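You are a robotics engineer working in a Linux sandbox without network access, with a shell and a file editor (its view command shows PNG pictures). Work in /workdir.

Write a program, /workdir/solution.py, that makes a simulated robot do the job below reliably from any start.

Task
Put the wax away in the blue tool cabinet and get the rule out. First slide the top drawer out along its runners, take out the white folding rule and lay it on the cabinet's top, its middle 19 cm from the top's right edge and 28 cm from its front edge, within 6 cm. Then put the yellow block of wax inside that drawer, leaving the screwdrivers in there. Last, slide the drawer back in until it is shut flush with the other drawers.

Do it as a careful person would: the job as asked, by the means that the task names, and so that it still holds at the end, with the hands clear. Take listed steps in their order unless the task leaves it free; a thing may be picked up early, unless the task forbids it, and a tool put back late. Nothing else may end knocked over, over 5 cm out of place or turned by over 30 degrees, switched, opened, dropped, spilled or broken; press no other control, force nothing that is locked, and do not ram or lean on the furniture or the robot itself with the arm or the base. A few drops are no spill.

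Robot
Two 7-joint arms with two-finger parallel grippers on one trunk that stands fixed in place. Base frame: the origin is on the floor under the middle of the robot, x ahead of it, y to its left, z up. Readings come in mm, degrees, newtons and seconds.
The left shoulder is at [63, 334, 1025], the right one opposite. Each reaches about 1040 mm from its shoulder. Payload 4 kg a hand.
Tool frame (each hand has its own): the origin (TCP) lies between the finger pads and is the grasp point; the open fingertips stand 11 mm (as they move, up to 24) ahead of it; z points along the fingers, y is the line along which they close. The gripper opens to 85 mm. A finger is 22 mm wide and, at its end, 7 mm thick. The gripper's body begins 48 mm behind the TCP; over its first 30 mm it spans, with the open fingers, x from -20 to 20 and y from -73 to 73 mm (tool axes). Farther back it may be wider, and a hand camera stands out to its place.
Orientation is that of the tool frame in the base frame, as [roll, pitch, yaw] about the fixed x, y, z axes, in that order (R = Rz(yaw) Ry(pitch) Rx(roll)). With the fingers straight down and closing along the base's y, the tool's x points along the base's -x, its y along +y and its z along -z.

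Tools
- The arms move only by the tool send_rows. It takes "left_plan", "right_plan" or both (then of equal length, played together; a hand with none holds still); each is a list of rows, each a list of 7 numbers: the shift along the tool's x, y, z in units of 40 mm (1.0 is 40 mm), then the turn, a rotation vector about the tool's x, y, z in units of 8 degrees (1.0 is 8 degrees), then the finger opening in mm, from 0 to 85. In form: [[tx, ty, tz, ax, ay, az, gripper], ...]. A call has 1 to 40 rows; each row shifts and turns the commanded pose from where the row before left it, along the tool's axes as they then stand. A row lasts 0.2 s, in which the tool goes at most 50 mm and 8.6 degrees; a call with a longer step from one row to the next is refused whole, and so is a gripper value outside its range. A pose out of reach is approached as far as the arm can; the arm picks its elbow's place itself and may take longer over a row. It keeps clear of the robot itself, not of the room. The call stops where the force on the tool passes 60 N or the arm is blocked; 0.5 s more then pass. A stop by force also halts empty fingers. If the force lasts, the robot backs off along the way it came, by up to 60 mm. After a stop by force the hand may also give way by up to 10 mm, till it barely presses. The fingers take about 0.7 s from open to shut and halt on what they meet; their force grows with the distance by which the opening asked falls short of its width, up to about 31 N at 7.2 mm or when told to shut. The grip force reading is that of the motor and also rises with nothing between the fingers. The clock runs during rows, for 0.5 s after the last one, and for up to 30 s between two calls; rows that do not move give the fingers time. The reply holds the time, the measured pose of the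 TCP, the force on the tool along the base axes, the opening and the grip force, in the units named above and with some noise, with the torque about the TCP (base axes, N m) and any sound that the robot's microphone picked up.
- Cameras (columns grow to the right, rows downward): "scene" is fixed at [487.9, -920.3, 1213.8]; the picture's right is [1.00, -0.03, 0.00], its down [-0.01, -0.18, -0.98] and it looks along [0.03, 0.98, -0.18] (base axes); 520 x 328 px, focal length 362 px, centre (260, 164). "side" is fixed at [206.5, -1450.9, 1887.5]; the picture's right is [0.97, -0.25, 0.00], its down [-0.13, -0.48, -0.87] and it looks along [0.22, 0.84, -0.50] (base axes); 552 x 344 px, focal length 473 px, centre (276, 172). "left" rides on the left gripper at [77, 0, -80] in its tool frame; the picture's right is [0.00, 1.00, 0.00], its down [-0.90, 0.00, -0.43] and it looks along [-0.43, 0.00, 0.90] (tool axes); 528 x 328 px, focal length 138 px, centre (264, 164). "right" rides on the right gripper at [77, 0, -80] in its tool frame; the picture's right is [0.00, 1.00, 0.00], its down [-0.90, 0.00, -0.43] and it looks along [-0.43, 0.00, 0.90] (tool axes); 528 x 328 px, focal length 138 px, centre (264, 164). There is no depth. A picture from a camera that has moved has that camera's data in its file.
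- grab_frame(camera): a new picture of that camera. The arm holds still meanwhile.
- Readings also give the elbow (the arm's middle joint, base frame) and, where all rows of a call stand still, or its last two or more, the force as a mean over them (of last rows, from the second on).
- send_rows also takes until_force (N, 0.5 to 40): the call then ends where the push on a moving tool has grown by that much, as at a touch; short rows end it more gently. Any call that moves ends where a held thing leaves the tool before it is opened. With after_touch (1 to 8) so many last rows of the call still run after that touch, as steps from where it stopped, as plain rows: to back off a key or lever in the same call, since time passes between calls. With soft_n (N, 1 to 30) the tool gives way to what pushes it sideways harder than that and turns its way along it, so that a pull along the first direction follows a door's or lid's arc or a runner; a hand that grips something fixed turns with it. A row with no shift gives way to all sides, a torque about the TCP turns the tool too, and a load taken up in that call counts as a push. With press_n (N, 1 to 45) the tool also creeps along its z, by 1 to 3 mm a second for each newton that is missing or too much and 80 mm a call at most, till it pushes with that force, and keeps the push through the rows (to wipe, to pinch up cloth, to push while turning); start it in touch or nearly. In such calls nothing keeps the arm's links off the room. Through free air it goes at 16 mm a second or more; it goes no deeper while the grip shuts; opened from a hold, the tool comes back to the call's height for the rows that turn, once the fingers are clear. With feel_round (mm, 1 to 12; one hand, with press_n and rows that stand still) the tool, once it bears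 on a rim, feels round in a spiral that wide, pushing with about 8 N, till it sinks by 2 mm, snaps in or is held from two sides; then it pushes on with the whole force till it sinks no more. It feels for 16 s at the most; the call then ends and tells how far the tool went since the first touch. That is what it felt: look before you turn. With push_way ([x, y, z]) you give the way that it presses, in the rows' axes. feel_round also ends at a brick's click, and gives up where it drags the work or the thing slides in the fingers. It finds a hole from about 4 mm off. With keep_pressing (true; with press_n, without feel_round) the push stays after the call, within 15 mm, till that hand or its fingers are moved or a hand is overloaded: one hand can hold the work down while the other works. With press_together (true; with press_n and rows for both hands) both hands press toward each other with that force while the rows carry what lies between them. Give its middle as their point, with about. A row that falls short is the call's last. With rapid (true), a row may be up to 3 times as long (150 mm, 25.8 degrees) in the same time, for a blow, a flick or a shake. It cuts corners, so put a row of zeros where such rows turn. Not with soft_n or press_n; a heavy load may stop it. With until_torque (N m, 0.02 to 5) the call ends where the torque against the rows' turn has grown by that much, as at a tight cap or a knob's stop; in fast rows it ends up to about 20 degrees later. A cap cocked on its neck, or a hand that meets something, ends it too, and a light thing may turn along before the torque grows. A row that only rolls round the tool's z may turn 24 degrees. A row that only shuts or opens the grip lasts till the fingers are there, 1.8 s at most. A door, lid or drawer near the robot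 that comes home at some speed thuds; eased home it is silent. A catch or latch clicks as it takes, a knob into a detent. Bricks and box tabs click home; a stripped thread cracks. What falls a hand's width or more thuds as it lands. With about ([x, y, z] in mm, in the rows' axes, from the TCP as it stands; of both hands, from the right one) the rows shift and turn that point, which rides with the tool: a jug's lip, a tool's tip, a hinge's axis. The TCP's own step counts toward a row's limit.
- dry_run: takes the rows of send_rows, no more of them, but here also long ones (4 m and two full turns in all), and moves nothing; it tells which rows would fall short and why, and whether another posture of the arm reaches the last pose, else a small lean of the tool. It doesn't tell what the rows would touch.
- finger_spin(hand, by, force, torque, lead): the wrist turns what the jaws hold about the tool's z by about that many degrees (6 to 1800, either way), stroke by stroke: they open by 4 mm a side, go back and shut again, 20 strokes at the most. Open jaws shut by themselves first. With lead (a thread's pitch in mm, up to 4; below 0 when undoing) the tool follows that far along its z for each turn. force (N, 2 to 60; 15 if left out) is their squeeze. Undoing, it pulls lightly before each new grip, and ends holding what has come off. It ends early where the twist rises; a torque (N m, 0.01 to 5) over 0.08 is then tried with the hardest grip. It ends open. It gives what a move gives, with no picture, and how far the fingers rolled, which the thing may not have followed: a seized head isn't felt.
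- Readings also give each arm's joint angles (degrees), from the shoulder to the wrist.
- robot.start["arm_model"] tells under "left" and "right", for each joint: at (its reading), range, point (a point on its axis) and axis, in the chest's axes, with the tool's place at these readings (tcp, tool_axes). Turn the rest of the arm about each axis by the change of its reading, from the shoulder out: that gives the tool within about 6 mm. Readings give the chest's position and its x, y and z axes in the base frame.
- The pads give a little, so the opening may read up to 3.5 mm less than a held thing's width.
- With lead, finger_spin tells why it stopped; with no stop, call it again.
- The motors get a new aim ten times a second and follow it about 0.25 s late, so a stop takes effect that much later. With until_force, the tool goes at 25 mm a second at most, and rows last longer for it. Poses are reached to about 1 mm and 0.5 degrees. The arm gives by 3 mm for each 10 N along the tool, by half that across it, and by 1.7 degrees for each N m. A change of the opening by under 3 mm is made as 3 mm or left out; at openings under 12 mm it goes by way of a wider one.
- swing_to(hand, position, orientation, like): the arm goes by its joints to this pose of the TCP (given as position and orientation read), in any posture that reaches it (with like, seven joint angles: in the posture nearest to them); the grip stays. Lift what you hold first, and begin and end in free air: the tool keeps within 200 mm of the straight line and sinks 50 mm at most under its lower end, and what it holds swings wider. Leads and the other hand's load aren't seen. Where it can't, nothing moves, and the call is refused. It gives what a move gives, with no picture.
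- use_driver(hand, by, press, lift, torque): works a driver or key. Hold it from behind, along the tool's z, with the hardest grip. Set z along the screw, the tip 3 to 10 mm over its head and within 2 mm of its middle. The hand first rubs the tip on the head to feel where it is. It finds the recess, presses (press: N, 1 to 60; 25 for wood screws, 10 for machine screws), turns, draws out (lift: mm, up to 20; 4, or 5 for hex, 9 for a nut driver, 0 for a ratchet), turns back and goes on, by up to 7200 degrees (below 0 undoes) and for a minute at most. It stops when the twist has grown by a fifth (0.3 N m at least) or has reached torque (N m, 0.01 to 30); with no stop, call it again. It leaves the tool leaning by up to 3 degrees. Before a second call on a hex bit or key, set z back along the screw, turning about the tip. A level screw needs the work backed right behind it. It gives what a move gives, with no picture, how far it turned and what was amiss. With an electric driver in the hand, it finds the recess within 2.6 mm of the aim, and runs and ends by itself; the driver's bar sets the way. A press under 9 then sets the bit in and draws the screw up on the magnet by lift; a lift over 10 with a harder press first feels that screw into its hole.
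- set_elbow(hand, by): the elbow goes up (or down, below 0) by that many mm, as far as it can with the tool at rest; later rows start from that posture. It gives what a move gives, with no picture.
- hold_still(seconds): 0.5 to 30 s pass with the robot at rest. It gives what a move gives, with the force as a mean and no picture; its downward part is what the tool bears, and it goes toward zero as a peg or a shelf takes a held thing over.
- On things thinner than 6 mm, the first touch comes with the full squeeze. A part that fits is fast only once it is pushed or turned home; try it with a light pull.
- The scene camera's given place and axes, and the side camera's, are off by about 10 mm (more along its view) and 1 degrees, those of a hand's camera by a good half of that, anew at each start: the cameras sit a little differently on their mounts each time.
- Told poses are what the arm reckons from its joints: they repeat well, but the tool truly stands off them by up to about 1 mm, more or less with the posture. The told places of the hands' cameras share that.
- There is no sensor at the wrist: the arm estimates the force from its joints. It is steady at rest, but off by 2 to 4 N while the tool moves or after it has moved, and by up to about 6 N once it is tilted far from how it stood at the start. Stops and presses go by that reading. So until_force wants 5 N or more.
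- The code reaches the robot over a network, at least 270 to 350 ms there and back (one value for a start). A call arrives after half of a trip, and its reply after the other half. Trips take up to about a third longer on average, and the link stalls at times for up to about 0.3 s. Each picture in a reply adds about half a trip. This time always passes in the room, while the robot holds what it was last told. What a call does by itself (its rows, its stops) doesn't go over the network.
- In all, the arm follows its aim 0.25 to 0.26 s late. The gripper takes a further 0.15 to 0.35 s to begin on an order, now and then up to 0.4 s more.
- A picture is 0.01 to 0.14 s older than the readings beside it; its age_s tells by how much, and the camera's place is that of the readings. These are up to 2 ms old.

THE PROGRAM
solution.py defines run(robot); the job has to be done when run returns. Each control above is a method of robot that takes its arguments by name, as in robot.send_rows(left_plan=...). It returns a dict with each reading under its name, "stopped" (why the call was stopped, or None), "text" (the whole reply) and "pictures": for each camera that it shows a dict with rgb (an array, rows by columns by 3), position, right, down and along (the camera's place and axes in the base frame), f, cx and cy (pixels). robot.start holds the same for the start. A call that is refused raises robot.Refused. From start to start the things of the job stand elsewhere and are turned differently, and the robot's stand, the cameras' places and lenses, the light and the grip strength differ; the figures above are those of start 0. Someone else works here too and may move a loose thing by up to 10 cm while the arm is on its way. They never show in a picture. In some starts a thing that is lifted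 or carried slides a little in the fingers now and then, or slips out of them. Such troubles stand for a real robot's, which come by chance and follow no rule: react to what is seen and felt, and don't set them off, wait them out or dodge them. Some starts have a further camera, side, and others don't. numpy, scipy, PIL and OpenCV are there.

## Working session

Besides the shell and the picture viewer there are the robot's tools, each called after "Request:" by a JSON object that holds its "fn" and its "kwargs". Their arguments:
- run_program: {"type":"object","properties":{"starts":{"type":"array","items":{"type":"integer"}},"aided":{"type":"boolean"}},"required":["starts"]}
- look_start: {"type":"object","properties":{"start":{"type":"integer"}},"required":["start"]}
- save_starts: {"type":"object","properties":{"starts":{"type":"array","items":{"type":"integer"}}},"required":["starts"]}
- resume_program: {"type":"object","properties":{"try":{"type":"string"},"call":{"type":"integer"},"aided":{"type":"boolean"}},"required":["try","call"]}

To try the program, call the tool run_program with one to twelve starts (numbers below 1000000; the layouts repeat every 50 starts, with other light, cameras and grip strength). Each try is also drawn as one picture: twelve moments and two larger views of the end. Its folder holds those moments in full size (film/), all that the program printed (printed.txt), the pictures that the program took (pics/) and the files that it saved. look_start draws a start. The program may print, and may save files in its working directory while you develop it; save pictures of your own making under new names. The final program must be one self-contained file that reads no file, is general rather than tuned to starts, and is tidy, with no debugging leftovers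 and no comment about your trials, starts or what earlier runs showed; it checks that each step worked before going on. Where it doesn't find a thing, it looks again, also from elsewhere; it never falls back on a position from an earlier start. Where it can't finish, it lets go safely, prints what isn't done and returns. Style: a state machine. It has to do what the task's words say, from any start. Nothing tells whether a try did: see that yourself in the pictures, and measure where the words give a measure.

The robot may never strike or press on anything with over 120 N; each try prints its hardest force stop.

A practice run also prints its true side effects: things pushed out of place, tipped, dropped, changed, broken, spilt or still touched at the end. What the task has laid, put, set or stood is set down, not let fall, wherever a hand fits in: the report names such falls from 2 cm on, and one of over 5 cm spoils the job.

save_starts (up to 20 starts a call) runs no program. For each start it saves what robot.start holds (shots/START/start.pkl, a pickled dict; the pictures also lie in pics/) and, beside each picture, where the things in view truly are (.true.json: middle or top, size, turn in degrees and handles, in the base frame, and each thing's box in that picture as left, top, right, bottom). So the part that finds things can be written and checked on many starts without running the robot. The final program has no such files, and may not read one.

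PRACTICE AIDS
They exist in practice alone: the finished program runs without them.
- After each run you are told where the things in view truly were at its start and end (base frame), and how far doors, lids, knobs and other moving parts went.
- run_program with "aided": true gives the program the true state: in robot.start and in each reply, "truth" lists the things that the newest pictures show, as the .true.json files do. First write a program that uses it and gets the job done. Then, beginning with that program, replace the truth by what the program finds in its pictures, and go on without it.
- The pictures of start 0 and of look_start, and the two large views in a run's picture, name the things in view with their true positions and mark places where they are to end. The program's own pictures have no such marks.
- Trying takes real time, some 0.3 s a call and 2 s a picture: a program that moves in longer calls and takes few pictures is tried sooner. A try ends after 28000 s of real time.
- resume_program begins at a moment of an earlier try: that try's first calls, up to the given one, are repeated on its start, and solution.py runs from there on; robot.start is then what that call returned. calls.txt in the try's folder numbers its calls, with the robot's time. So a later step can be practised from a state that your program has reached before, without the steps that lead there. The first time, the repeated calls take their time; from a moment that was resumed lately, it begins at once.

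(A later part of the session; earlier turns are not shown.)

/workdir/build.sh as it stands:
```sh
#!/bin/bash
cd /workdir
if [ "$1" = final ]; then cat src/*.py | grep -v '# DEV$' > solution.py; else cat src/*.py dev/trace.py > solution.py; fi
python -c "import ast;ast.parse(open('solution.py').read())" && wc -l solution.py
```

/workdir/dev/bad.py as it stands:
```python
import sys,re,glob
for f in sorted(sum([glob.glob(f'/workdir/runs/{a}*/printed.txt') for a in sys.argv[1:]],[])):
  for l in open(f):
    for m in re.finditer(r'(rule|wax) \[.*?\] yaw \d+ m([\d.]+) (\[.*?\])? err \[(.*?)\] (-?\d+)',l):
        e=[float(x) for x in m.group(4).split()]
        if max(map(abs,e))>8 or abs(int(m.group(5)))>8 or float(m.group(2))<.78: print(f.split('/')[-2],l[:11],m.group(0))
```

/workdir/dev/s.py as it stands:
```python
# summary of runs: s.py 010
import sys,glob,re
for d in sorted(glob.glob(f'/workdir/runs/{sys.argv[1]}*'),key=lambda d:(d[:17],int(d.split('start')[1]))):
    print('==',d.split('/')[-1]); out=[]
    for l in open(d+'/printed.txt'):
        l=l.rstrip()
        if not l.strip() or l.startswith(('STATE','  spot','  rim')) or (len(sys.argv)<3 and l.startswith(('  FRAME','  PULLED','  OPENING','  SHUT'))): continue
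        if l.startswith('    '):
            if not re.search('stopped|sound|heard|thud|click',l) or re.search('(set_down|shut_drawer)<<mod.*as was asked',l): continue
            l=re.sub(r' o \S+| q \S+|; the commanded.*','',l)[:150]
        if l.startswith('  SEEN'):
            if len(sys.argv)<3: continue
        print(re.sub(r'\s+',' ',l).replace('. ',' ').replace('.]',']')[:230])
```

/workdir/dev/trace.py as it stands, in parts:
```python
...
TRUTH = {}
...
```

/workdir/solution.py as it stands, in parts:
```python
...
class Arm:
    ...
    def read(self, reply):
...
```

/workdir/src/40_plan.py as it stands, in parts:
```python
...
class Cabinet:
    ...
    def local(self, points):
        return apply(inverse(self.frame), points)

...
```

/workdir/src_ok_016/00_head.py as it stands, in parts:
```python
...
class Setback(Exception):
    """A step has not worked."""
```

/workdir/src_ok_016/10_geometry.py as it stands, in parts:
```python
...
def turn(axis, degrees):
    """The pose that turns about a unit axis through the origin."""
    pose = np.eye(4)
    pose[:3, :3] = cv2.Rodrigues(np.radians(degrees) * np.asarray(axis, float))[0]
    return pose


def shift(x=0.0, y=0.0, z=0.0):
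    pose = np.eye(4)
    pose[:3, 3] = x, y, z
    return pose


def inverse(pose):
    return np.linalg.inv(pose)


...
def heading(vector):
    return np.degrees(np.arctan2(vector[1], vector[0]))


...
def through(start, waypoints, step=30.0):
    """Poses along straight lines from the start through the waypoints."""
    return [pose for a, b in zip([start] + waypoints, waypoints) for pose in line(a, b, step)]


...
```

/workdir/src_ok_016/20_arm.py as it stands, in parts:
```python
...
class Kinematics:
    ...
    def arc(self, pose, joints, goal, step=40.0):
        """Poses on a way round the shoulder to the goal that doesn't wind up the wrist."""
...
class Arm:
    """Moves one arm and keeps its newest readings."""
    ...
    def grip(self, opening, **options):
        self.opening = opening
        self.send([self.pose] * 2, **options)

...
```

Request:
{"fn": "run_program", "kwargs": {"starts": [18,29,68,79,70,204,66,127,52,63], "aided": true}}

```text
start 18: the program ran to its end; ended at 393 s after 114 calls; force stops 0; side effects: none; picture: runs/017_start18/film.png
truly, at the start (base frame, mm): top tool cabinet drawer middle [609.0, 150.0, 841.0], slid to 0.0 (shut 0.0, open 375.0); tool cabinet top top [718.0, 150.0, 960.0], turned -90.0 degrees; beeswax block middle [716.0, 230.0, 971.0], turned 173.0 degrees; safety goggles middle [699.0, 374.0, 997.0], turned -75.0 degrees
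truly, at the end (base frame, mm): top tool cabinet drawer middle [609.0, 150.0, 841.0], slid to -0.0 (shut 0.0, open 375.0); folding rule middle [772.0, 0.0, 977.0], turned 180.0 degrees; tool cabinet top top [718.0, 150.0, 960.0], turned -90.0 degrees; beeswax block middle [661.0, 48.0, 810.0], turned -165.0 degrees; safety goggles middle [699.0, 374.0, 997.0], turned -75.0 degrees
truly, parts that move: top tool cabinet drawer slides from 0 (shut) to 375 (open) mm: 0 at the start, 0 to 315.2 on the way, -0 at the end; second tool cabinet drawer slides from 0 (shut) to 375 (open) mm: 0 at the start, 0 to 0 on the way, 0 at the end; third tool cabinet drawer slides from 0 (shut) to 375 (open) mm: 0 at the start, 0 to 0 on the way, 0 at the end

start 29: the program ran to its end; ended at 275 s after 83 calls; force stops 0; side effects: none; picture: runs/017_start29/film.png
truly, at the start (base frame, mm): top tool cabinet drawer middle [609.0, 100.0, 841.0], slid to 0.0 (shut 0.0, open 375.0); tool cabinet top top [718.0, 100.0, 960.0], turned -90.0 degrees; beeswax block middle [536.0, -8.0, 971.0], turned -160.0 degrees; safety goggles middle [643.0, 200.0, 997.0], turned -75.0 degrees
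truly, at the end (base frame, mm): top tool cabinet drawer middle [609.0, 100.0, 841.0], slid to -0.0 (shut 0.0, open 375.0); folding rule middle [770.0, -49.0, 977.0], turned -120.0 degrees; tool cabinet top top [718.0, 100.0, 960.0], turned -90.0 degrees; beeswax block middle [658.0, -2.0, 810.0], turned -165.0 degrees; safety goggles middle [643.0, 200.0, 997.0], turned -75.0 degrees
truly, parts that move: top tool cabinet drawer slides from 0 (shut) to 375 (open) mm: 0 at the start, 0 to 314 on the way, -0 at the end; second tool cabinet drawer slides from 0 (shut) to 375 (open) mm: 0 at the start, 0 to 0 on the way, 0 at the end; third tool cabinet drawer slides from 0 (shut) to 375 (open) mm: 0 at the start, 0 to 0 on the way, 0 at the end

start 68: the program ran to its end; ended at 282 s after 85 calls; force stops 0; side effects: none; picture: runs/017_start68/film.png
truly, at the start (base frame, mm): top tool cabinet drawer middle [609.0, 150.0, 841.0], slid to 0.0 (shut 0.0, open 375.0); tool cabinet top top [718.0, 150.0, 960.0], turned -90.0 degrees; beeswax block middle [716.0, 230.0, 971.0], turned 173.0 degrees; safety goggles middle [699.0, 374.0, 997.0], turned -75.0 degrees
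truly, at the end (base frame, mm): top tool cabinet drawer middle [609.0, 150.0, 841.0], slid to -0.0 (shut 0.0, open 375.0); folding rule middle [768.0, -2.0, 977.0], turned 45.0 degrees; tool cabinet top top [718.0, 150.0, 960.0], turned -90.0 degrees; beeswax block middle [662.0, 47.0, 810.0], turned -150.0 degrees; safety goggles middle [699.0, 374.0, 997.0], turned -75.0 degrees
truly, parts that move: top tool cabinet drawer slides from 0 (shut) to 375 (open) mm: 0 at the start, 0 to 317 on the way, -0 at the end; second tool cabinet drawer slides from 0 (shut) to 375 (open) mm: 0 at the start, 0 to 0 on the way, 0 at the end; third tool cabinet drawer slides from 0 (shut) to 375 (open) mm: 0 at the start, 0 to 0 on the way, 0 at the end

start 79: the program ran to its end; ended at 331 s after 99 calls; force stops 0; side effects: none; picture: runs/017_start79/film.png
truly, at the start (base frame, mm): top tool cabinet drawer middle [609.0, 100.0, 841.0], slid to 0.0 (shut 0.0, open 375.0); tool cabinet top top [718.0, 100.0, 960.0], turned -90.0 degrees; beeswax block middle [536.0, -8.0, 971.0], turned -160.0 degrees; safety goggles middle [643.0, 200.0, 997.0], turned -75.0 degrees
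truly, at the end (base frame, mm): top tool cabinet drawer middle [609.0, 100.0, 841.0], slid to -0.0 (shut 0.0, open 375.0); folding rule middle [768.0, -50.0, 977.0], turned -120.0 degrees; tool cabinet top top [718.0, 100.0, 960.0], turned -90.0 degrees; beeswax block middle [660.0, -1.0, 810.0], turned -165.0 degrees; safety goggles middle [643.0, 200.0, 997.0], turned -75.0 degrees
truly, parts that move: top tool cabinet drawer slides from 0 (shut) to 375 (open) mm: 0 at the start, 0 to 314.9 on the way, -0 at the end; second tool cabinet drawer slides from 0 (shut) to 375 (open) mm: 0 at the start, 0 to 0 on the way, 0 at the end; third tool cabinet drawer slides from 0 (shut) to 375 (open) mm: 0 at the start, 0 to 0 on the way, 0 at the end

start 70: the program ran to its end; ended at 277 s after 83 calls; force stops 0; side effects: none; picture: runs/017_start70/film.png
truly, at the start (base frame, mm): top tool cabinet drawer middle [609.0, 100.0, 841.0], slid to 0.0 (shut 0.0, open 375.0); tool cabinet top top [718.0, 100.0, 960.0], turned -90.0 degrees; beeswax block middle [529.0, 87.0, 971.0], turned -94.0 degrees; safety goggles middle [699.0, 322.0, 997.0], turned -75.0 degrees
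truly, at the end (base frame, mm): top tool cabinet drawer middle [609.0, 100.0, 841.0], slid to -0.0 (shut 0.0, open 375.0); folding rule middle [770.0, -48.0, 977.0], turned -120.0 degrees; tool cabinet top top [718.0, 100.0, 960.0], turned -90.0 degrees; beeswax block middle [658.0, -4.0, 810.0], turned -120.0 degrees; safety goggles middle [699.0, 322.0, 997.0], turned -75.0 degrees
truly, parts that move: top tool cabinet drawer slides from 0 (shut) to 375 (open) mm: 0 at the start, 0 to 314.2 on the way, -0 at the end; second tool cabinet drawer slides from 0 (shut) to 375 (open) mm: 0 at the start, 0 to 0 on the way, 0 at the end; third tool cabinet drawer slides from 0 (shut) to 375 (open) mm: 0 at the start, 0 to 0 on the way, 0 at the end

start 204: the program ran to its end; ended at 334 s after 89 calls; force stops 0; side effects: none; picture: runs/017_start204/film.png
truly, at the start (base frame, mm): top tool cabinet drawer middle [537.0, -324.0, 841.0], slid to 0.0 (shut 0.0, open 375.0); tool cabinet top top [614.0, -402.0, 960.0], turned -135.0 degrees; beeswax block middle [497.0, -313.0, 971.0], turned 124.0 degrees
truly, at the end (base frame, mm): top tool cabinet drawer middle [537.0, -324.0, 841.0], slid to -0.0 (shut 0.0, open 375.0); folding rule middle [537.0, -549.0, 977.0], turned -120.0 degrees; tool cabinet top top [614.0, -402.0, 960.0], turned -135.0 degrees; beeswax block middle [444.0, -377.0, 810.0], turned 76.0 degrees
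truly, parts that move: top tool cabinet drawer slides from 0 (shut) to 375 (open) mm: 0 at the start, 0 to 158.2 on the way, -0 at the end; second tool cabinet drawer slides from 0 (shut) to 375 (open) mm: 0 at the start, 0 to 0 on the way, 0 at the end; third tool cabinet drawer slides from 0 (shut) to 375 (open) mm: 0 at the start, 0 to 0 on the way, 0 at the end

start 66: the program ran to its end; ended at 305 s after 92 calls; force stops 0; side effects: none; picture: runs/017_start66/film.png
truly, at the start (base frame, mm): top tool cabinet drawer middle [659.0, 100.0, 841.0], slid to 0.0 (shut 0.0, open 375.0); tool cabinet top top [768.0, 100.0, 960.0], turned -90.0 degrees; beeswax block middle [660.0, 49.0, 971.0], turned 77.0 degrees; safety goggles middle [749.0, 308.0, 997.0], turned -75.0 degrees
truly, at the end (base frame, mm): top tool cabinet drawer middle [659.0, 100.0, 841.0], slid to -0.0 (shut 0.0, open 375.0); folding rule middle [824.0, -53.0, 977.0], turned 150.0 degrees; tool cabinet top top [768.0, 100.0, 960.0], turned -90.0 degrees; beeswax block middle [710.0, -3.0, 810.0], turned 60.0 degrees
truly, parts that move: top tool cabinet drawer slides from 0 (shut) to 375 (open) mm: 0 at the start, 0 to 312.3 on the way, -0 at the end; second tool cabinet drawer slides from 0 (shut) to 375 (open) mm: 0 at the start, 0 to 0 on the way, 0 at the end; third tool cabinet drawer slides from 0 (shut) to 375 (open) mm: 0 at the start, 0 to 0 on the way, 0 at the end

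start 127: the program ran to its end; ended at 431 s after 134 calls; force stops 0; side effects: none; picture: runs/017_start127/film.png
truly, at the start (base frame, mm): top tool cabinet drawer middle [607.0, -324.0, 841.0], slid to 0.0 (shut 0.0, open 375.0); tool cabinet top top [685.0, -402.0, 960.0], turned -135.0 degrees; beeswax block middle [753.0, -443.0, 971.0], turned 30.0 degrees
truly, at the end (base frame, mm): top tool cabinet drawer middle [607.0, -324.0, 841.0], slid to -0.0 (shut 0.0, open 375.0); folding rule middle [615.0, -543.0, 977.0], turned 121.0 degrees; tool cabinet top top [685.0, -402.0, 960.0], turned -135.0 degrees; beeswax block middle [569.0, -432.0, 810.0], turned 120.0 degrees
truly, parts that move: top tool cabinet drawer slides from 0 (shut) to 375 (open) mm: 0 at the start, 0 to 314.1 on the way, -0 at the end; second tool cabinet drawer slides from 0 (shut) to 375 (open) mm: 0 at the start, 0 to 0 on the way, 0 at the end; third tool cabinet drawer slides from 0 (shut) to 375 (open) mm: 0 at the start, 0 to 0 on the way, 0 at the end

start 52: the program ran to its end; ended at 363 s after 112 calls; force stops 0; side effects: none; picture: runs/017_start52/film.png
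truly, at the start (base frame, mm): top tool cabinet drawer middle [609.0, 150.0, 841.0], slid to 0.0 (shut 0.0, open 375.0); tool cabinet top top [718.0, 150.0, 960.0], turned -90.0 degrees; beeswax block middle [718.0, 168.0, 971.0], turned -82.0 degrees; safety goggles middle [699.0, 351.0, 997.0], turned -75.0 degrees
truly, at the end (base frame, mm): top tool cabinet drawer middle [609.0, 150.0, 841.0], slid to -0.0 (shut 0.0, open 375.0); folding rule middle [769.0, -1.0, 977.0], turned -150.0 degrees; tool cabinet top top [718.0, 150.0, 960.0], turned -90.0 degrees; beeswax block middle [660.0, 51.0, 810.0], turned -121.0 degrees; safety goggles middle [699.0, 351.0, 997.0], turned -75.0 degrees
truly, parts that move: top tool cabinet drawer slides from 0 (shut) to 375 (open) mm: 0 at the start, 0 to 315.3 on the way, -0 at the end; second tool cabinet drawer slides from 0 (shut) to 375 (open) mm: 0 at the start, 0 to 0 on the way, 0 at the end; third tool cabinet drawer slides from 0 (shut) to 375 (open) mm: 0 at the start, 0 to 0 on the way, 0 at the end

start 63: the program ran to its end; ended at 290 s after 89 calls; force stops 0; side effects: none; picture: runs/017_start63/film.png
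truly, at the start (base frame, mm): top tool cabinet drawer middle [609.0, 100.0, 841.0], slid to 0.0 (shut 0.0, open 375.0); tool cabinet top top [718.0, 100.0, 960.0], turned -90.0 degrees; beeswax block middle [564.0, -191.0, 971.0], turned -110.0 degrees; safety goggles middle [699.0, 291.0, 997.0], turned -75.0 degrees
truly, at the end (base frame, mm): top tool cabinet drawer middle [609.0, 100.0, 841.0], slid to -0.0 (shut 0.0, open 375.0); folding rule middle [773.0, -56.0, 977.0], turned 150.0 degrees; tool cabinet top top [718.0, 100.0, 960.0], turned -90.0 degrees; beeswax block middle [660.0, -2.0, 810.0], turned -75.0 degrees; safety goggles middle [699.0, 291.0, 997.0], turned -75.0 degrees
truly, parts that move: top tool cabinet drawer slides from 0 (shut) to 375 (open) mm: 0 at the start, 0 to 315.7 on the way, -0 at the end; second tool cabinet drawer slides from 0 (shut) to 375 (open) mm: 0 at the start, 0 to 0 on the way, 0 at the end; third tool cabinet drawer slides from 0 (shut) to 375 (open) mm: 0 at the start, 0 to 0 on the way, 0 at the end
```

```bash
cd /workdir && python dev/s.py 017; python dev/bad.py 017; cp -r src src_ok_017
```

```text
== 017_start18
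 PLAN r c3/g3 o61 r501 l(30,-2) roll86 aside0
 PLAN r c3/g3 o30 r776 l(10,-28) roll20 aside0
 151.0 r set_down 428,102,1039 F -2,0,-2 w 0.0 heard: thud stopped in row 6 (right hand): the held thing left the tool
SET_DOWN: stopped in row 6 (right hand): the held thing left the tool; the commanded pose is now the measured one
 PLAN r c24/g3 o61 r594 l(-28,10) roll-109 aside-33
 PLAN r c3/g3 o30 r776 l(-13,-27) roll-25 aside0
 PLAN l c31/g31 o52 r662 l(12,-9) roll3 aside0
 PLAN l c3/g31 o45 r400 l(10,-3) roll75 aside0
 249.9 l set_down 371,47,1041 F 0,0,-1 w 21.6 heard: thud stopped in row 18 (left hand): the held thing left the tool
SET_DOWN: stopped in row 18 (left hand): the held thing left the tool; the commanded pose is now the measured one
 PLAN l c0/g31 o45 r400 l(10,-3) roll75 aside0
SET_DOWN: the wax has slipped out
 PLAN l c0/g0 o76 r437 l(0,0) roll-115 aside0
 PLAN l c0/g0 o45 r400 l(0,0) roll-120 aside0
The job is done.
== 017_start29
 PLAN r c3/g3 o61 r458 l(27,-12) roll66 aside0
 PLAN r c3/g3 o30 r757 l(19,-23) roll39 aside0
 PLAN l c11/g1 o76 r585 l(8,-6) roll56 aside0
 PLAN l c1/g1 o45 r436 l(9,-4) roll65 aside0
The job is done.
== 017_start52
 PLAN r c3/g3 o61 r414 l(28,-10) roll70 aside0
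 PLAN r c3/g3 o30 r773 l(3,-30) roll5 aside0
 154.6 r set_down 659,22,1036 F 1,1,1 w 0.0 stopped in row 16 (right hand): the held thing left the tool
SET_DOWN: stopped in row 16 (right hand): the held thing left the tool; the commanded pose is now the measured one
 PLAN r c3/g3 o61 r659 l(14,-27) roll27 aside0
 PLAN r c2/g3 o30 r773 l(3,-30) roll5 aside0
 PLAN l c12/g2 o76 r678 l(-19,-7) roll-70 aside0
 PLAN l c0/g2 o45 r398 l(-19,-5) roll-76 aside0
 236.6 l set_down 345,53,1039 F 0,-2,1 w 0.0 heard: thud stopped in row 18 (left hand): the held thing left the tool
SET_DOWN: stopped in row 18 (left hand): the held thing left the tool; the commanded pose is now the measured one
 PLAN l c0/g0 o76 r405 l(0,-0) roll108 aside0
 PLAN l c0/g0 o45 r399 l(0,-0) roll105 aside0
The job is done.
== 017_start63
 PLAN l c8/g3 o61 r375 l(-24,18) roll-128 aside20
 PLAN l c7/g3 o30 r800 l(-1,-30) roll-2 aside0
 PLAN r c3/g0 o76 r523 l(-0,-0) roll55 aside0
 PLAN r c0/g0 o45 r434 l(-0,-0) roll56 aside0
The job is done.
== 017_start66
 PLAN l c20/g16 o61 r556 l(-29,6) roll-101 aside3
 PLAN l c35/g16 o30 r820 l(-2,-30) roll-3 aside0
 PLAN r c4/g2 o76 r708 l(14,-14) roll44 aside0
PICK_UP: the wax lies elsewhere now
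 PLAN l c11/g10 o85 r578 l(-0,-0) roll17 aside0
 PLAN l c0/g10 o73 r473 l(-0,-0) roll15 aside0
The job is done.
== 017_start68
 PLAN r c3/g3 o61 r497 l(30,-2) roll86 aside0
 PLAN r c3/g3 o30 r774 l(10,-28) roll20 aside0
 PLAN l c31/g31 o52 r662 l(12,-10) roll1 aside0
 PLAN l c3/g31 o45 r400 l(10,-3) roll75 aside0
The job is done.
== 017_start70
 PLAN r c22/g3 o61 r458 l(18,-24) roll37 aside2
 PLAN r c1/g3 o30 r756 l(19,-23) roll39 aside0
 PLAN l c12/g10 o85 r531 l(-0,-0) roll24 aside0
 PLAN l c0/g10 o73 r437 l(-0,-0) roll20 aside0
The job is done.
== 017_start79
 PLAN r c3/g3 o61 r455 l(27,-13) roll65 aside0
 PLAN r c2/g3 o30 r756 l(19,-23) roll39 aside0
 PLAN l c14/g1 o76 r584 l(8,-6) roll57 aside0
 PLAN l c1/g1 o45 r435 l(9,-4) roll65 aside0
 201.4 l ease<set_down 342,-2,956 F 0,-1,3 w 0.0 heard: thud stopped in row 15 (left hand): the held thing left the tool
SET_DOWN: stopped in row 15 (left hand): the held thing left the tool; the commanded pose is now the measured one
 PLAN l c0/g0 o76 r438 l(-0,-0) roll64 aside0
 PLAN l c0/g0 o45 r436 l(-0,-0) roll64 aside0
The job is done.
== 017_start127
 PLAN r c14/g10 o61 r223 l(5,19) roll-16 aside0
 160.3 r ease<pick_up 263,-240,885 F -2,0,1 w 0.0 stopped in row 10 (right hand): the held thing left the tool
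PICK_UP: stopped in row 10 (right hand): the held thing left the tool; the commanded pose is now the measured one
 PLAN r c23/g22 o61 r246 l(7,19) roll-19 aside7
 PLAN r c6/g22 o30 r571 l(-13,-15) roll140 aside0
 PLAN r c2/g2 o76 r701 l(12,-16) roll35 aside0
 PLAN r c4/g2 o45 r312 l(20,3) roll98 aside0
 245.8 r set_down 643,-330,1038 F -1,1,2 w 0.0 stopped in row 7 (right hand): the held thing left the tool
SET_DOWN: stopped in row 7 (right hand): the held thing left the tool; the commanded pose is now the measured one
 PLAN r c2/g0 o76 r623 l(-0,-0) roll50 aside0
 277.8 r ease<pick_up 683,-362,1023 F 0,0,1 w 0.0 stopped in row 6 (right hand): the held thing left the tool
PICK_UP: stopped in row 6 (right hand): the held thing left the tool; the commanded pose is now the measured one
 PLAN r c2/g0 o76 r622 l(0,0) roll-129 aside0
 309.8 r ease<pick_up 684,-361,1020 F -2,0,2 w 0.0 stopped in row 6 (right hand): the held thing left the tool
PICK_UP: stopped in row 6 (right hand): the held thing left the tool; the commanded pose is now the measured one
 PLAN r c2/g2 o76 r620 l(16,-13) roll51 aside0
 PLAN r c3/g2 o45 r312 l(20,3) roll98 aside0
The job is done.
== 017_start204
 PLAN r c157/g46 o52 r368 l(-35,20) roll-120 aside-56
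 PLAN r c3/g46 o30 r527 l(-40,5) roll-97 aside0
 PLAN r c5/g5 o76 r433 l(-9,-5) roll122 aside0
 PLAN r c112/g5 o45 r283 l(-3,15) roll63 aside-17
The job is done.
017_start18   SEEN #11  wax [234.  84. 971.] yaw 173 m0.68  err [6. 3. 0.] 0
017_start204   SEEN #10  rule [-31. -19. 816.] yaw 47 m0.75  err [-1.  2.  0.] 1
017_start52   SEEN #18  wax [-140. -105.  810.] yaw 63 m0.77  err [-2. -2.  0.] 3
017_start66   SEEN #13  rule [ 287. -149.  977.] yaw 148 m0.71  err [3. 1. 0.] -2
017_start66   SEEN #14  rule [ 287. -149.  977.] yaw 148 m0.73  err [3. 1. 0.] -2
```

```bash
cd /workdir && cat dev/slips.py; for r in 010 011 014 015 016 017; do python dev/slips.py $r; done | cut -c1-170
```

```text
import sys,re,glob,numpy as np
for f in sorted(sum([glob.glob(f'/workdir/runs/{a}*/printed.txt') for a in sys.argv[1:]],[])):
  L=open(f).read().split('\n'); w=0
  for i,l in enumerate(L):
    if 'FRAME' in l:
        m=re.match(r'\s*FRAME \[\s*(\S+)\s+(\S+?)\s*\] (\S+)',l); cx,cy,a=map(float,m.groups()); a=np.radians(a)
    if l.startswith('    ') and 'grip<pick_up' in l: w=l.split(' w ')[1].split()[0]; t0=float(l.split()[0])
    if l.startswith('    ') and 'held thing left' in l:
        p=np.array(l.split()[3].split(','),float); d=p[:2]-(cx,cy); k='rule' if float(w)<20 else 'wax|rule'
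        nxt=next((m.group(0) for x in L[i:] if 'SEEN' in x for m in [re.search(('rule' if float(w)<20 else 'wax')+r' \[.*?\] yaw \d+ m[\d.]+ (\[.*?\])?',x)] if m),'')
        print(f.split('/')[-2],w,round(float(l.split()[0])-t0,1),l.split()[2],round(d@(np.cos(a),np.sin(a))+230),round(d@(-np.sin(a),np.cos(a))),p[2],'->',re.sub(r'\s+',' ',nxt))
010_start0 31.9 12.9 ease<set_down -144 -98 891.0 -> wax [-146. -99. 810.] yaw 60 m0.97 
010_start2 16.7 14.2 set_down 270 -152 1039.0 -> rule [ 227. -135. 977.] yaw 41 m0.89 
010_start2 16.7 4.3 set_down 275 -154 1039.0 -> rule [ 244. -136. 977.] yaw 32 m0.83 
011_start21 32.1 9.5 ease<set_down -147 -102 987.0 -> wax [-147. -100. 810.] yaw 60 m0.99 
011_start7 32.0 8.0 ease<set_down -146 -99 1010.0 -> wax [-146. -101. 810.] yaw 45 m0.97 
015_start12 31.9 2.8 ease<pick_up 182 36 1038.0 -> wax [188. 36. 971.] yaw 3 m0.99 
015_start14 16.7 14.0 set_down 186 -163 1039.0 -> rule [ 148. -167. 977.] yaw 152 m0.96 
015_start17 16.8 4.0 ease<pick_up -161 -27 911.0 -> rule [-159. -17. 816.] yaw 88 m0.98 
015_start17 16.8 4.3 ease<pick_up -160 -9 920.0 -> rule [-165. -20. 808.] yaw 89 m0.87 [235 34 17]
015_start8 16.8 8.9 ease<pick_up -201 -143 1034.0 -> rule [-202. -134. 816.] yaw 97 m0.97 
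015_start8 32.0 2.2 ease<pick_up 103 -232 1024.0 -> wax [ 105. -232. 971.] yaw 38 m0.98 
016_start18 16.8 8.3 ease<pick_up -155 -56 1020.0 -> rule [-156. -47. 816.] yaw 143 m0.97 
016_start18 5.1 0.0 grip<pick_up 229 80 1004.0 -> rule [ 281. -148. 977.] yaw 1 m0.97 
016_start19 16.9 8.0 ease<pick_up -178 -29 1013.0 -> rule [-188. -28. 808.] yaw 103 m0.88 [235 34 17]
016_start19 34.1 1.8 ease<pick_up -190 -32 854.0 -> wax [ 84. -128. 971.] yaw 42 m0.66 
016_start19 34.1 17.8 set_down<<module> 276 -156 1021.0 -> wax [ 84. -128. 971.] yaw 42 m0.66 
016_start20 16.8 11.5 set_down -82 -11 1039.0 -> rule [-108. -2. 816.] yaw 88 m0.95 
016_start24 31.9 4.9 set_down 24 -46 1036.0 -> wax [ 58. -21. 971.] yaw 167 m0.97 
016_start26 16.6 6.2 ease<pick_up -208 -91 969.0 -> rule [-213. -100. 816.] yaw 69 m0.97 
016_start29 16.7 11.1 set_down -91 -29 1098.0 -> rule [-78. 5. 816.] yaw 79 m0.98 
017_start127 16.6 2.9 ease<pick_up -183 -181 885.0 -> rule [-196. -179. 816.] yaw 6 m0.97 
017_start127 31.8 5.2 set_down 151 22 1038.0 -> wax [203. 28. 971.] yaw 48 m0.92 
017_start127 31.8 2.2 ease<pick_up 202 28 1023.0 -> wax [202. 27. 971.] yaw 48 m0.97 
017_start127 31.8 2.1 ease<pick_up 202 29 1020.0 -> wax [203. 30. 971.] yaw 48 m0.97 
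017_start18 16.8 11.0 set_down -60 -46 1039.0 -> rule [-55. -19. 816.] yaw 123 m0.98 
017_start18 33.9 7.7 set_down -118 -101 1041.0 -> wax [-89. -93. 810.] yaw 26 m0.98 
017_start52 16.8 13.3 set_down 172 -126 1036.0 -> rule [ 128. -114. 977.] yaw 60 m0.78 
017_start52 31.9 7.6 set_down -143 -96 1039.0 -> wax [-138. -103. 810.] yaw 59 m0.98 
017_start79 32.0 9.5 ease<set_down -145 -101 956.0 -> wax [-145. -105. 810.] yaw 14 m0.99 
```

```bash
cd /workdir && cat > dev/drop.py <<'E'


# dev-only: let the load go near the top's front edge, to practise the recovery
import os
DROPS = DROPTABLE
_run = Arm.run
def _drop_run(self, path, **options):
    f = sys._getframe(1)
    job = f.f_locals.get('self')
    if f.f_code.co_name == 'set_down' and not getattr(job, 'dropped', False):
        t = TRUTH['beeswax block']['centre'] if not hasattr(job, 'key') else None
        key = START[0]
        kind, x0, yaw = DROPS[key]
        if job.load.kind.name == kind:
            job.dropped = True
            cab = job.cabinet
            fine = through(self.pose, path, 3)
            xs = np.array([cab.local((p @ inverse(job.load.grip.held))[:3, 3])[0] for p in fine])
            goal = fine[int(np.argmin(abs(xs - x0)))]
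            thing = goal @ inverse(job.load.grip.held)
            now = heading((inverse(cab.frame) @ thing)[:3, 0])
            d = (yaw - now + 90) % 180 - 90
            goal = shift(*thing[:3, 3]) @ turn(Z, d) @ shift(*-thing[:3, 3]) @ goal
            _run(self, self.model.arc(self.pose, self.joints, goal))
            print('  DROP', kind, x0, yaw)
            self.grip(job.load.grip.width + 20)
            self.grip(0)
            raise Setback('dropped on purpose')
    return _run(self, path, **options)
Arm.run = _drop_run
START = [None]
_main = run
def run(robot):
    w = [t for t in robot.start['truth'] if t['name'] == 'beeswax block'][0]['centre']
    START[0] = min(DROPS, key=lambda k: np.hypot(k[0] - w[0], k[1] - w[1]))
    _main(robot)
E
ls shots | head -40; ls shots/0 shots/0/pics; python - <<'E'
import json,glob
for s in range(30):
    for f in sorted(glob.glob(f'/workdir/shots/{s}/pics/*.true.json')):
        d=json.load(open(f)); d=d if isinstance(d,list) else d.get('things',d)
        w=[t for t in d if t['name']=='beeswax block']
        if w: print(s,w[0]['centre'],end='; '); break
E
```

```text
0
1
10
11
12
13
14
15
16
17
18
19
2
20
21
22
23
24
25
26
27
28
29
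3
4
5
6
7
8
9
shots/0:
pics
start.pkl

shots/0/pics:
000_left.json
000_left.png
000_left.true.json
000_right.json
000_right.png
000_right.true.json
000_scene.json
000_scene.png
000_scene.true.json
000_side.json
000_side.png
000_side.true.json
0 [561.0, 125.0, 971.0]; 1 [524.0, 28.0, 971.0]; 2 [718.0, 168.0, 971.0]; 3 [581.0, 24.0, 971.0]; 4 [497.0, -313.0, 971.0]; 5 [555.0, 153.0, 971.0]; 6 [596.0, -116.0, 971.0]; 7 [601.0, -100.0, 971.0]; 8 [588.0, -31.0, 971.0]; 9 [610.0, 93.0, 971.0]; 10 [541.0, 39.0, 971.0]; 11 [609.0, 125.0, 971.0]; 12 [726.0, 186.0, 971.0]; 13 [564.0, -191.0, 971.0]; 14 [627.0, 166.0, 971.0]; 15 [585.0, 188.0, 971.0]; 16 [660.0, 49.0, 971.0]; 17 [560.0, 176.0, 971.0]; 18 [716.0, 230.0, 971.0]; 19 [624.0, 22.0, 971.0]; 20 [529.0, 87.0, 971.0]; 21 [704.0, -121.0, 971.0]; 22 [647.0, -7.0, 971.0]; 23 [664.0, -44.0, 971.0]; 24 [625.0, 192.0, 971.0]; 25 [550.0, 35.0, 971.0]; 26 [804.0, 185.0, 971.0]; 27 [753.0, -443.0, 971.0]; 28 [589.0, 224.0, 971.0]; 29 [536.0, -8.0, 971.0]; 
```

```bash
cd /workdir && sed -i "/t = TRUTH\['beeswax block'\]/d" dev/drop.py && cat > dev/mkdrop.py <<'E'
# mkdrop.py allowed start:kind:x:yaw ...
import sys,json,glob,subprocess
tab={}
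for a in sys.argv[2:]:
    s,k,x,y=a.split(':')
    for f in sorted(glob.glob(f'/workdir/shots/{int(s)%50}/pics/*.true.json')):
        d=json.load(open(f)); d=d if isinstance(d,list) else d.get('things',d)
        w=[t for t in d if t['name']=='beeswax block']
        if w: tab[tuple(w[0]['centre'][:2])]=(k,float(x),float(y)); break
subprocess.run('./build.sh')
open('solution.py','a').write(open('dev/drop.py').read().replace('DROPTABLE',repr(tab))+f'\nSETBACKS_ALLOWED={sys.argv[1]}\n')
E
python dev/mkdrop.py 2 1:rule:-15:0 3:rule:-40:0 5:rule:-70:0 6:rule:-20:45 9:rule:-45:-45 10:rule:15:20 11:rule:-10:70 13:rule:-95:10
```

```text
1532 solution.py
```

Request:
{"fn": "run_program", "kwargs": {"starts": [1,3,5,6,9,10,11,13], "aided": true}}

```text
start 1: the program ran to its end; ended at 296 s after 89 calls; force stops 0; side effects: none; picture: runs/018_start1/film.png
truly, at the start (base frame, mm): top tool cabinet drawer middle [609.0, 100.0, 841.0], slid to 0.0 (shut 0.0, open 375.0); tool cabinet top top [718.0, 100.0, 960.0], turned -90.0 degrees; beeswax block middle [524.0, 28.0, 971.0], turned -63.0 degrees; safety goggles middle [597.0, 200.0, 997.0], turned -75.0 degrees
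truly, at the end (base frame, mm): top tool cabinet drawer middle [609.0, 100.0, 841.0], slid to -0.0 (shut 0.0, open 375.0); folding rule middle [771.0, -49.0, 977.0], turned 60.0 degrees; tool cabinet top top [718.0, 100.0, 960.0], turned -90.0 degrees; beeswax block middle [661.0, -3.0, 810.0], turned -75.0 degrees; safety goggles middle [597.0, 200.0, 997.0], turned -75.0 degrees
truly, parts that move: top tool cabinet drawer slides from 0 (shut) to 375 (open) mm: 0 at the start, 0 to 314.2 on the way, -0 at the end; second tool cabinet drawer slides from 0 (shut) to 375 (open) mm: 0 at the start, 0 to 0 on the way, 0 at the end; third tool cabinet drawer slides from 0 (shut) to 375 (open) mm: 0 at the start, 0 to 0 on the way, 0 at the end

start 3: the program ran to its end; ended at 180 s after 60 calls; force stops 0; side effects: folding rule was dropped, not set down; folding rule was let fall 16 cm into its place; picture: runs/018_start3/film.png
truly, at the start (base frame, mm): top tool cabinet drawer middle [609.0, 200.0, 841.0], slid to 0.0 (shut 0.0, open 375.0); tool cabinet top top [718.0, 200.0, 960.0], turned -90.0 degrees; beeswax block middle [581.0, 24.0, 971.0], turned -76.0 degrees; safety goggles middle [663.0, 300.0, 997.0], turned -75.0 degrees
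truly, at the end (base frame, mm): top tool cabinet drawer middle [298.0, 200.0, 841.0], slid to 310.8 (shut 0.0, open 375.0); folding rule middle [419.0, 102.0, 807.0], turned -129.0 degrees; tool cabinet top top [718.0, 200.0, 960.0], turned -90.0 degrees; beeswax block middle [581.0, 24.0, 971.0], turned -76.0 degrees; top tool cabinet drawer inside top [398.0, 200.0, 799.0], turned -90.0 degrees; stubby screwdriver middle [261.0, 389.0, 815.0], turned -65.0 degrees; safety goggles middle [663.0, 300.0, 997.0], turned -75.0 degrees; flat screwdriver middle [481.0, 299.0, 814.0], turned -97.0 degrees
truly, parts that move: top tool cabinet drawer slides from 0 (shut) to 375 (open) mm: 0 at the start, 0 to 310.8 on the way, 310.8 at the end; second tool cabinet drawer slides from 0 (shut) to 375 (open) mm: 0 at the start, 0 to 0 on the way, 0 at the end; third tool cabinet drawer slides from 0 (shut) to 375 (open) mm: 0 at the start, 0 to 0 on the way, 0 at the end

start 5: the program ran to its end; ended at 200 s after 65 calls; force stops 0; side effects: folding rule was dropped, not set down; folding rule was let fall 11 cm into its place; picture: runs/018_start5/film.png
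truly, at the start (base frame, mm): top tool cabinet drawer middle [609.0, 200.0, 841.0], slid to 0.0 (shut 0.0, open 375.0); tool cabinet top top [718.0, 200.0, 960.0], turned -90.0 degrees; beeswax block middle [555.0, 153.0, 971.0], turned -134.0 degrees; safety goggles middle [699.0, 355.0, 997.0], turned -75.0 degrees
truly, at the end (base frame, mm): top tool cabinet drawer middle [301.0, 200.0, 841.0], slid to 307.6 (shut 0.0, open 375.0); folding rule middle [371.0, -34.0, 807.0], turned -171.0 degrees; tool cabinet top top [718.0, 200.0, 960.0], turned -90.0 degrees; beeswax block middle [555.0, 153.0, 971.0], turned -134.0 degrees; top tool cabinet drawer inside top [401.0, 200.0, 799.0], turned -90.0 degrees; stubby screwdriver middle [264.0, 389.0, 815.0], turned -65.0 degrees; safety goggles middle [699.0, 355.0, 997.0], turned -75.0 degrees; flat screwdriver middle [484.0, 299.0, 814.0], turned -95.0 degrees
truly, parts that move: top tool cabinet drawer slides from 0 (shut) to 375 (open) mm: 0 at the start, 0 to 307.6 on the way, 307.6 at the end; second tool cabinet drawer slides from 0 (shut) to 375 (open) mm: 0 at the start, 0 to 0 on the way, 0 at the end; third tool cabinet drawer slides from 0 (shut) to 375 (open) mm: 0 at the start, 0 to 0 on the way, 0 at the end

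start 6: the program ran to its end; ended at 326 s after 99 calls; force stops 0; side effects: none; picture: runs/018_start6/film.png
truly, at the start (base frame, mm): top tool cabinet drawer middle [609.0, 100.0, 841.0], slid to 0.0 (shut 0.0, open 375.0); tool cabinet top top [718.0, 100.0, 960.0], turned -90.0 degrees; beeswax block middle [596.0, -116.0, 971.0], turned -129.0 degrees
truly, at the end (base frame, mm): 
truly, parts that move: top tool cabinet drawer slides from 0 (shut) to 375 (open) mm: 0 at the start, 0 to 312.4 on the way, 312.4 at the end; second tool cabinet drawer slides from 0 (shut) to 375 (open) mm: 0 at the start, 0 to 0 on the way, 0 at the end; third tool cabinet drawer slides from 0 (shut) to 375 (open) mm: 0 at the start, 0 to 0 on the way, 0 at the end

start 9: the program ran to its end; ended at 240 s after 76 calls; force stops 0; side effects: none; picture: runs/018_start9/film.png
truly, at the start (base frame, mm): top tool cabinet drawer middle [609.0, 150.0, 841.0], slid to 0.0 (shut 0.0, open 375.0); tool cabinet top top [718.0, 150.0, 960.0], turned -90.0 degrees; beeswax block middle [610.0, 93.0, 971.0], turned -2.0 degrees
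truly, at the end (base frame, mm): top tool cabinet drawer middle [294.0, 150.0, 841.0], slid to 314.9 (shut 0.0, open 375.0); folding rule middle [773.0, 0.0, 968.0], turned 0.0 degrees; tool cabinet top top [718.0, 150.0, 960.0], turned -90.0 degrees; beeswax block middle [590.0, 167.0, 971.0], turned 6.0 degrees; top tool cabinet drawer inside top [394.0, 150.0, 799.0], turned -90.0 degrees; stubby screwdriver middle [257.0, 339.0, 815.0], turned -65.0 degrees; safety goggles middle [699.0, 292.0, 997.0], turned -75.0 degrees; flat screwdriver middle [477.0, 249.0, 814.0], turned -95.0 degrees
truly, parts that move: top tool cabinet drawer slides from 0 (shut) to 375 (open) mm: 0 at the start, 0 to 314.9 on the way, 314.9 at the end; second tool cabinet drawer slides from 0 (shut) to 375 (open) mm: 0 at the start, 0 to 0 on the way, 0 at the end; third tool cabinet drawer slides from 0 (shut) to 375 (open) mm: 0 at the start, 0 to 0 on the way, 0 at the end

start 10: the program ran to its end; ended at 291 s after 89 calls; force stops 0; side effects: none; picture: runs/018_start10/film.png
truly, at the start (base frame, mm): top tool cabinet drawer middle [609.0, 100.0, 841.0], slid to 0.0 (shut 0.0, open 375.0); tool cabinet top top [718.0, 100.0, 960.0], turned -90.0 degrees; beeswax block middle [541.0, 39.0, 971.0], turned -63.0 degrees; safety goggles middle [626.0, 200.0, 997.0], turned -75.0 degrees
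truly, at the end (base frame, mm): top tool cabinet drawer middle [609.0, 100.0, 841.0], slid to -0.0 (shut 0.0, open 375.0); folding rule middle [769.0, -51.0, 977.0], turned -60.0 degrees; tool cabinet top top [718.0, 100.0, 960.0], turned -90.0 degrees; beeswax block middle [659.0, -2.0, 810.0], turned -75.0 degrees; safety goggles middle [626.0, 200.0, 997.0], turned -75.0 degrees
truly, parts that move: top tool cabinet drawer slides from 0 (shut) to 375 (open) mm: 0 at the start, 0 to 314.4 on the way, -0 at the end; second tool cabinet drawer slides from 0 (shut) to 375 (open) mm: 0 at the start, 0 to 0 on the way, 0 at the end; third tool cabinet drawer slides from 0 (shut) to 375 (open) mm: 0 at the start, 0 to 0 on the way, 0 at the end

start 11: the program ran to its end; ended at 250 s after 80 calls; force stops 0; side effects: none; picture: runs/018_start11/film.png
truly, at the start (base frame, mm): top tool cabinet drawer middle [609.0, 200.0, 841.0], slid to 0.0 (shut 0.0, open 375.0); tool cabinet top top [718.0, 200.0, 960.0], turned -90.0 degrees; beeswax block middle [609.0, 125.0, 971.0], turned -86.0 degrees; safety goggles middle [602.0, 300.0, 997.0], turned -75.0 degrees
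truly, at the end (base frame, mm): top tool cabinet drawer middle [295.0, 200.0, 841.0], slid to 313.4 (shut 0.0, open 375.0); folding rule middle [770.0, 49.0, 968.0], turned 15.0 degrees; tool cabinet top top [718.0, 200.0, 960.0], turned -90.0 degrees; beeswax block middle [534.0, 146.0, 971.0], turned -81.0 degrees; top tool cabinet drawer inside top [396.0, 200.0, 799.0], turned -90.0 degrees; safety goggles middle [602.0, 300.0, 997.0], turned -75.0 degrees; stubby screwdriver middle [258.0, 389.0, 815.0], turned -65.0 degrees; flat screwdriver middle [478.0, 299.0, 814.0], turned -95.0 degrees
truly, parts that move: top tool cabinet drawer slides from 0 (shut) to 375 (open) mm: 0 at the start, 0 to 313.4 on the way, 313.4 at the end; second tool cabinet drawer slides from 0 (shut) to 375 (open) mm: 0 at the start, 0 to 0 on the way, 0 at the end; third tool cabinet drawer slides from 0 (shut) to 375 (open) mm: 0 at the start, 0 to 0 on the way, 0 at the end

start 13: the program ran to its end; ended at 290 s after 96 calls; force stops 0; side effects: none; picture: runs/018_start13/film.png
truly, at the start (base frame, mm): top tool cabinet drawer middle [609.0, 100.0, 841.0], slid to 0.0 (shut 0.0, open 375.0); tool cabinet top top [718.0, 100.0, 960.0], turned -90.0 degrees; beeswax block middle [564.0, -191.0, 971.0], turned -110.0 degrees; safety goggles middle [699.0, 291.0, 997.0], turned -75.0 degrees
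truly, at the end (base frame, mm): top tool cabinet drawer middle [294.0, 100.0, 841.0], slid to 314.8 (shut 0.0, open 375.0); folding rule middle [769.0, -53.0, 977.0], turned 150.0 degrees; tool cabinet top top [718.0, 100.0, 960.0], turned -90.0 degrees; beeswax block middle [343.0, 0.0, 810.0], turned -75.0 degrees; top tool cabinet drawer inside top [394.0, 100.0, 799.0], turned -90.0 degrees; stubby screwdriver middle [257.0, 289.0, 815.0], turned -65.0 degrees; safety goggles middle [699.0, 291.0, 997.0], turned -75.0 degrees
truly, parts that move: top tool cabinet drawer slides from 0 (shut) to 375 (open) mm: 0 at the start, 0 to 314.8 on the way, 314.8 at the end; second tool cabinet drawer slides from 0 (shut) to 375 (open) mm: 0 at the start, 0 to 0 on the way, 0 at the end; third tool cabinet drawer slides from 0 (shut) to 375 (open) mm: 0 at the start, 0 to 0 on the way, 0 at the end
```

```bash
cd /workdir && ./build.sh; python dev/s.py 018 v | grep -v 'FRAME\|PULLED\|OPENING\|SHUT\|PLAN' | sed 's/ wax \[.*clutter/ clutter/' | awk '/^==/{p=0;print} /DROP/{p=1;n=0} p&&n++<9'
```

```text
1532 solution.py
== 018_start1
== 018_start3
 DROP rule -40.0 0.0
SET_DOWN: dropped on purpose
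 SEEN #11 rule [-66 -92 816] yaw 53 m0.86 err [6 5 9] 2 clutter 469 189
 SEEN #12 rule [-72 -95 808] yaw 51 m0.87 [235 34 17] err [-1 2 0] 0 clutter 469 180
PICK_UP: the rule lies elsewhere now
Not done: the rule isn't in its place on the top; the wax isn't in the drawer; the drawer hasn't been shut.
== 018_start5
 DROP rule -70.0 0.0
SET_DOWN: dropped on purpose
 SEEN #11 rule [-119 -209 808] yaw 21 m0.86 [235 34 17] err [-0 3 0] 0 clutter 566 186
 SEEN #12 rule [-120 -210 808] yaw 21 m0.87 [235 34 17] err [-1 1 0] -0 clutter 566 186
 SEEN #13 rule [-117 -209 808] yaw 21 m0.85 [235 34 17] err [2 3 0] -0 clutter 566 186
 185.9 l _drop_run<ease 372,-10,875 F 0,1,0 w 0.0 stopped in row 8 (left hand): the held thing left the tool
PICK_UP: stopped in row 8 (left hand): the held thing left the tool; the commanded pose is now the measured one
Not done: the rule isn't in its place on the top; the wax isn't in the drawer; the drawer hasn't been shut.
== 018_start6
 DROP rule -20.0 45.0
 151.6 r grip<_drop_run 471,3,1038 F 0,-4,1 w 37.2 heard: thud
SET_DOWN: dropped on purpose
 SEEN #11 rule [-227 58 816] yaw 84 m0.74 err [ 3 -2 0] 1 clutter 571 89
 SEEN #12 rule [-230 60 816] yaw 83 m0.94 err [1 0 0] -0 clutter 571 186
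 SEEN #13 rule [-228 59 816] yaw 83 m0.95 err [ 2 -1 0] -0 clutter 571 161
 209.1 r set_down 767,-55,997 F 0,-4,1 w 16.7 stopped in row 16 (right hand): the force on the tool changed by as much as was asked
 SEEN #14 rule [ 283 -150 977] yaw 60 m0.99 err [ 1 -1 0] -0 clutter 514 161
 SEEN #15 rule [ 283 -150 977] yaw 60 m0.98 err [ 1 -1 0] 0 clutter 444 152
== 018_start9
 DROP rule -45.0 -45.0
 152.0 r grip<_drop_run 450,118,1039 F 0,0,0 w 37.2 heard: thud
SET_DOWN: dropped on purpose
 SEEN #11 rule [-136 -125 808] yaw 84 m0.89 [235 34 17] err [ 1 -2 0] 0 clutter 554 180
 SEEN #12 rule [-136 -124 808] yaw 84 m0.88 [235 34 17] err [ 1 -1 0] 0 clutter 554 180
 SEEN #13 rule [-136 -120 808] yaw 84 m0.89 [235 34 17] err [1 3 0] 0 clutter 554 180
 212.9 l set_down 763,-1,991 F 2,0,1 w 34.0 stopped in row 16 (left hand): the force on the tool changed by as much as was asked
 SEEN #14 rule [ 282 -149 968] yaw 0 m0.89 [235 34 17] err [-2 1 0] 0 clutter 545 180
 SEEN #15 rule [ 283 -148 968] yaw 0 m0.88 [235 34 17] err [-1 2 0] 0 clutter 413 180
== 018_start10
== 018_start11
 DROP rule -10.0 70.0
 165.8 l grip<_drop_run 481,11,1038 F 2,-1,0 w 37.1 heard: thud
SET_DOWN: dropped on purpose
 SEEN #11 clutter 505 72
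 SEEN #12 rule [-171 -51 808] yaw 82 m0.89 [235 34 17] err [ 0 -1 0] -0 clutter 491 183
 SEEN #13 rule [-168 -51 808] yaw 82 m0.87 [235 34 17] err [ 3 -0 0] -0 clutter 484 216
 SEEN #14 rule [-168 -53 808] yaw 82 m0.89 [235 34 17] err [ 3 -2 0] 0 clutter 484 207
 223.4 l set_down 762,47,991 F 1,-1,-1 w 33.9 stopped in row 16 (left hand): the force on the tool changed by as much as was asked
 SEEN #15 rule [ 282 -152 968] yaw 15 m0.90 [235 34 17] err [-0 -3 0] -0 clutter 484 207
== 018_start13
 DROP rule -95.0 10.0
SET_DOWN: dropped on purpose
 SEEN #11 rule [-51 -29 816] yaw 133 m0.98 err [ 1 -0 0] -0 clutter 610 83
 SEEN #12 rule [-53 -30 816] yaw 133 m0.97 err [-2 -1 0] 0 clutter 610 83
 SEEN #13 rule [-54 -30 816] yaw 133 m0.97 err [-2 -1 0] 0 clutter 610 83
 223.8 r set_down 762,-48,990 F 1,0,0 w 16.8 stopped in row 16 (right hand): the force on the tool changed by as much as was asked
 SEEN #14 rule [ 280 -152 977] yaw 150 m0.98 err [-1 -2 0] 0 clutter 610 83
 SEEN #15 rule [ 281 -152 977] yaw 150 m0.98 err [-0 -1 0] -0 clutter 531 83
 SEEN #16 clutter 531 85
```

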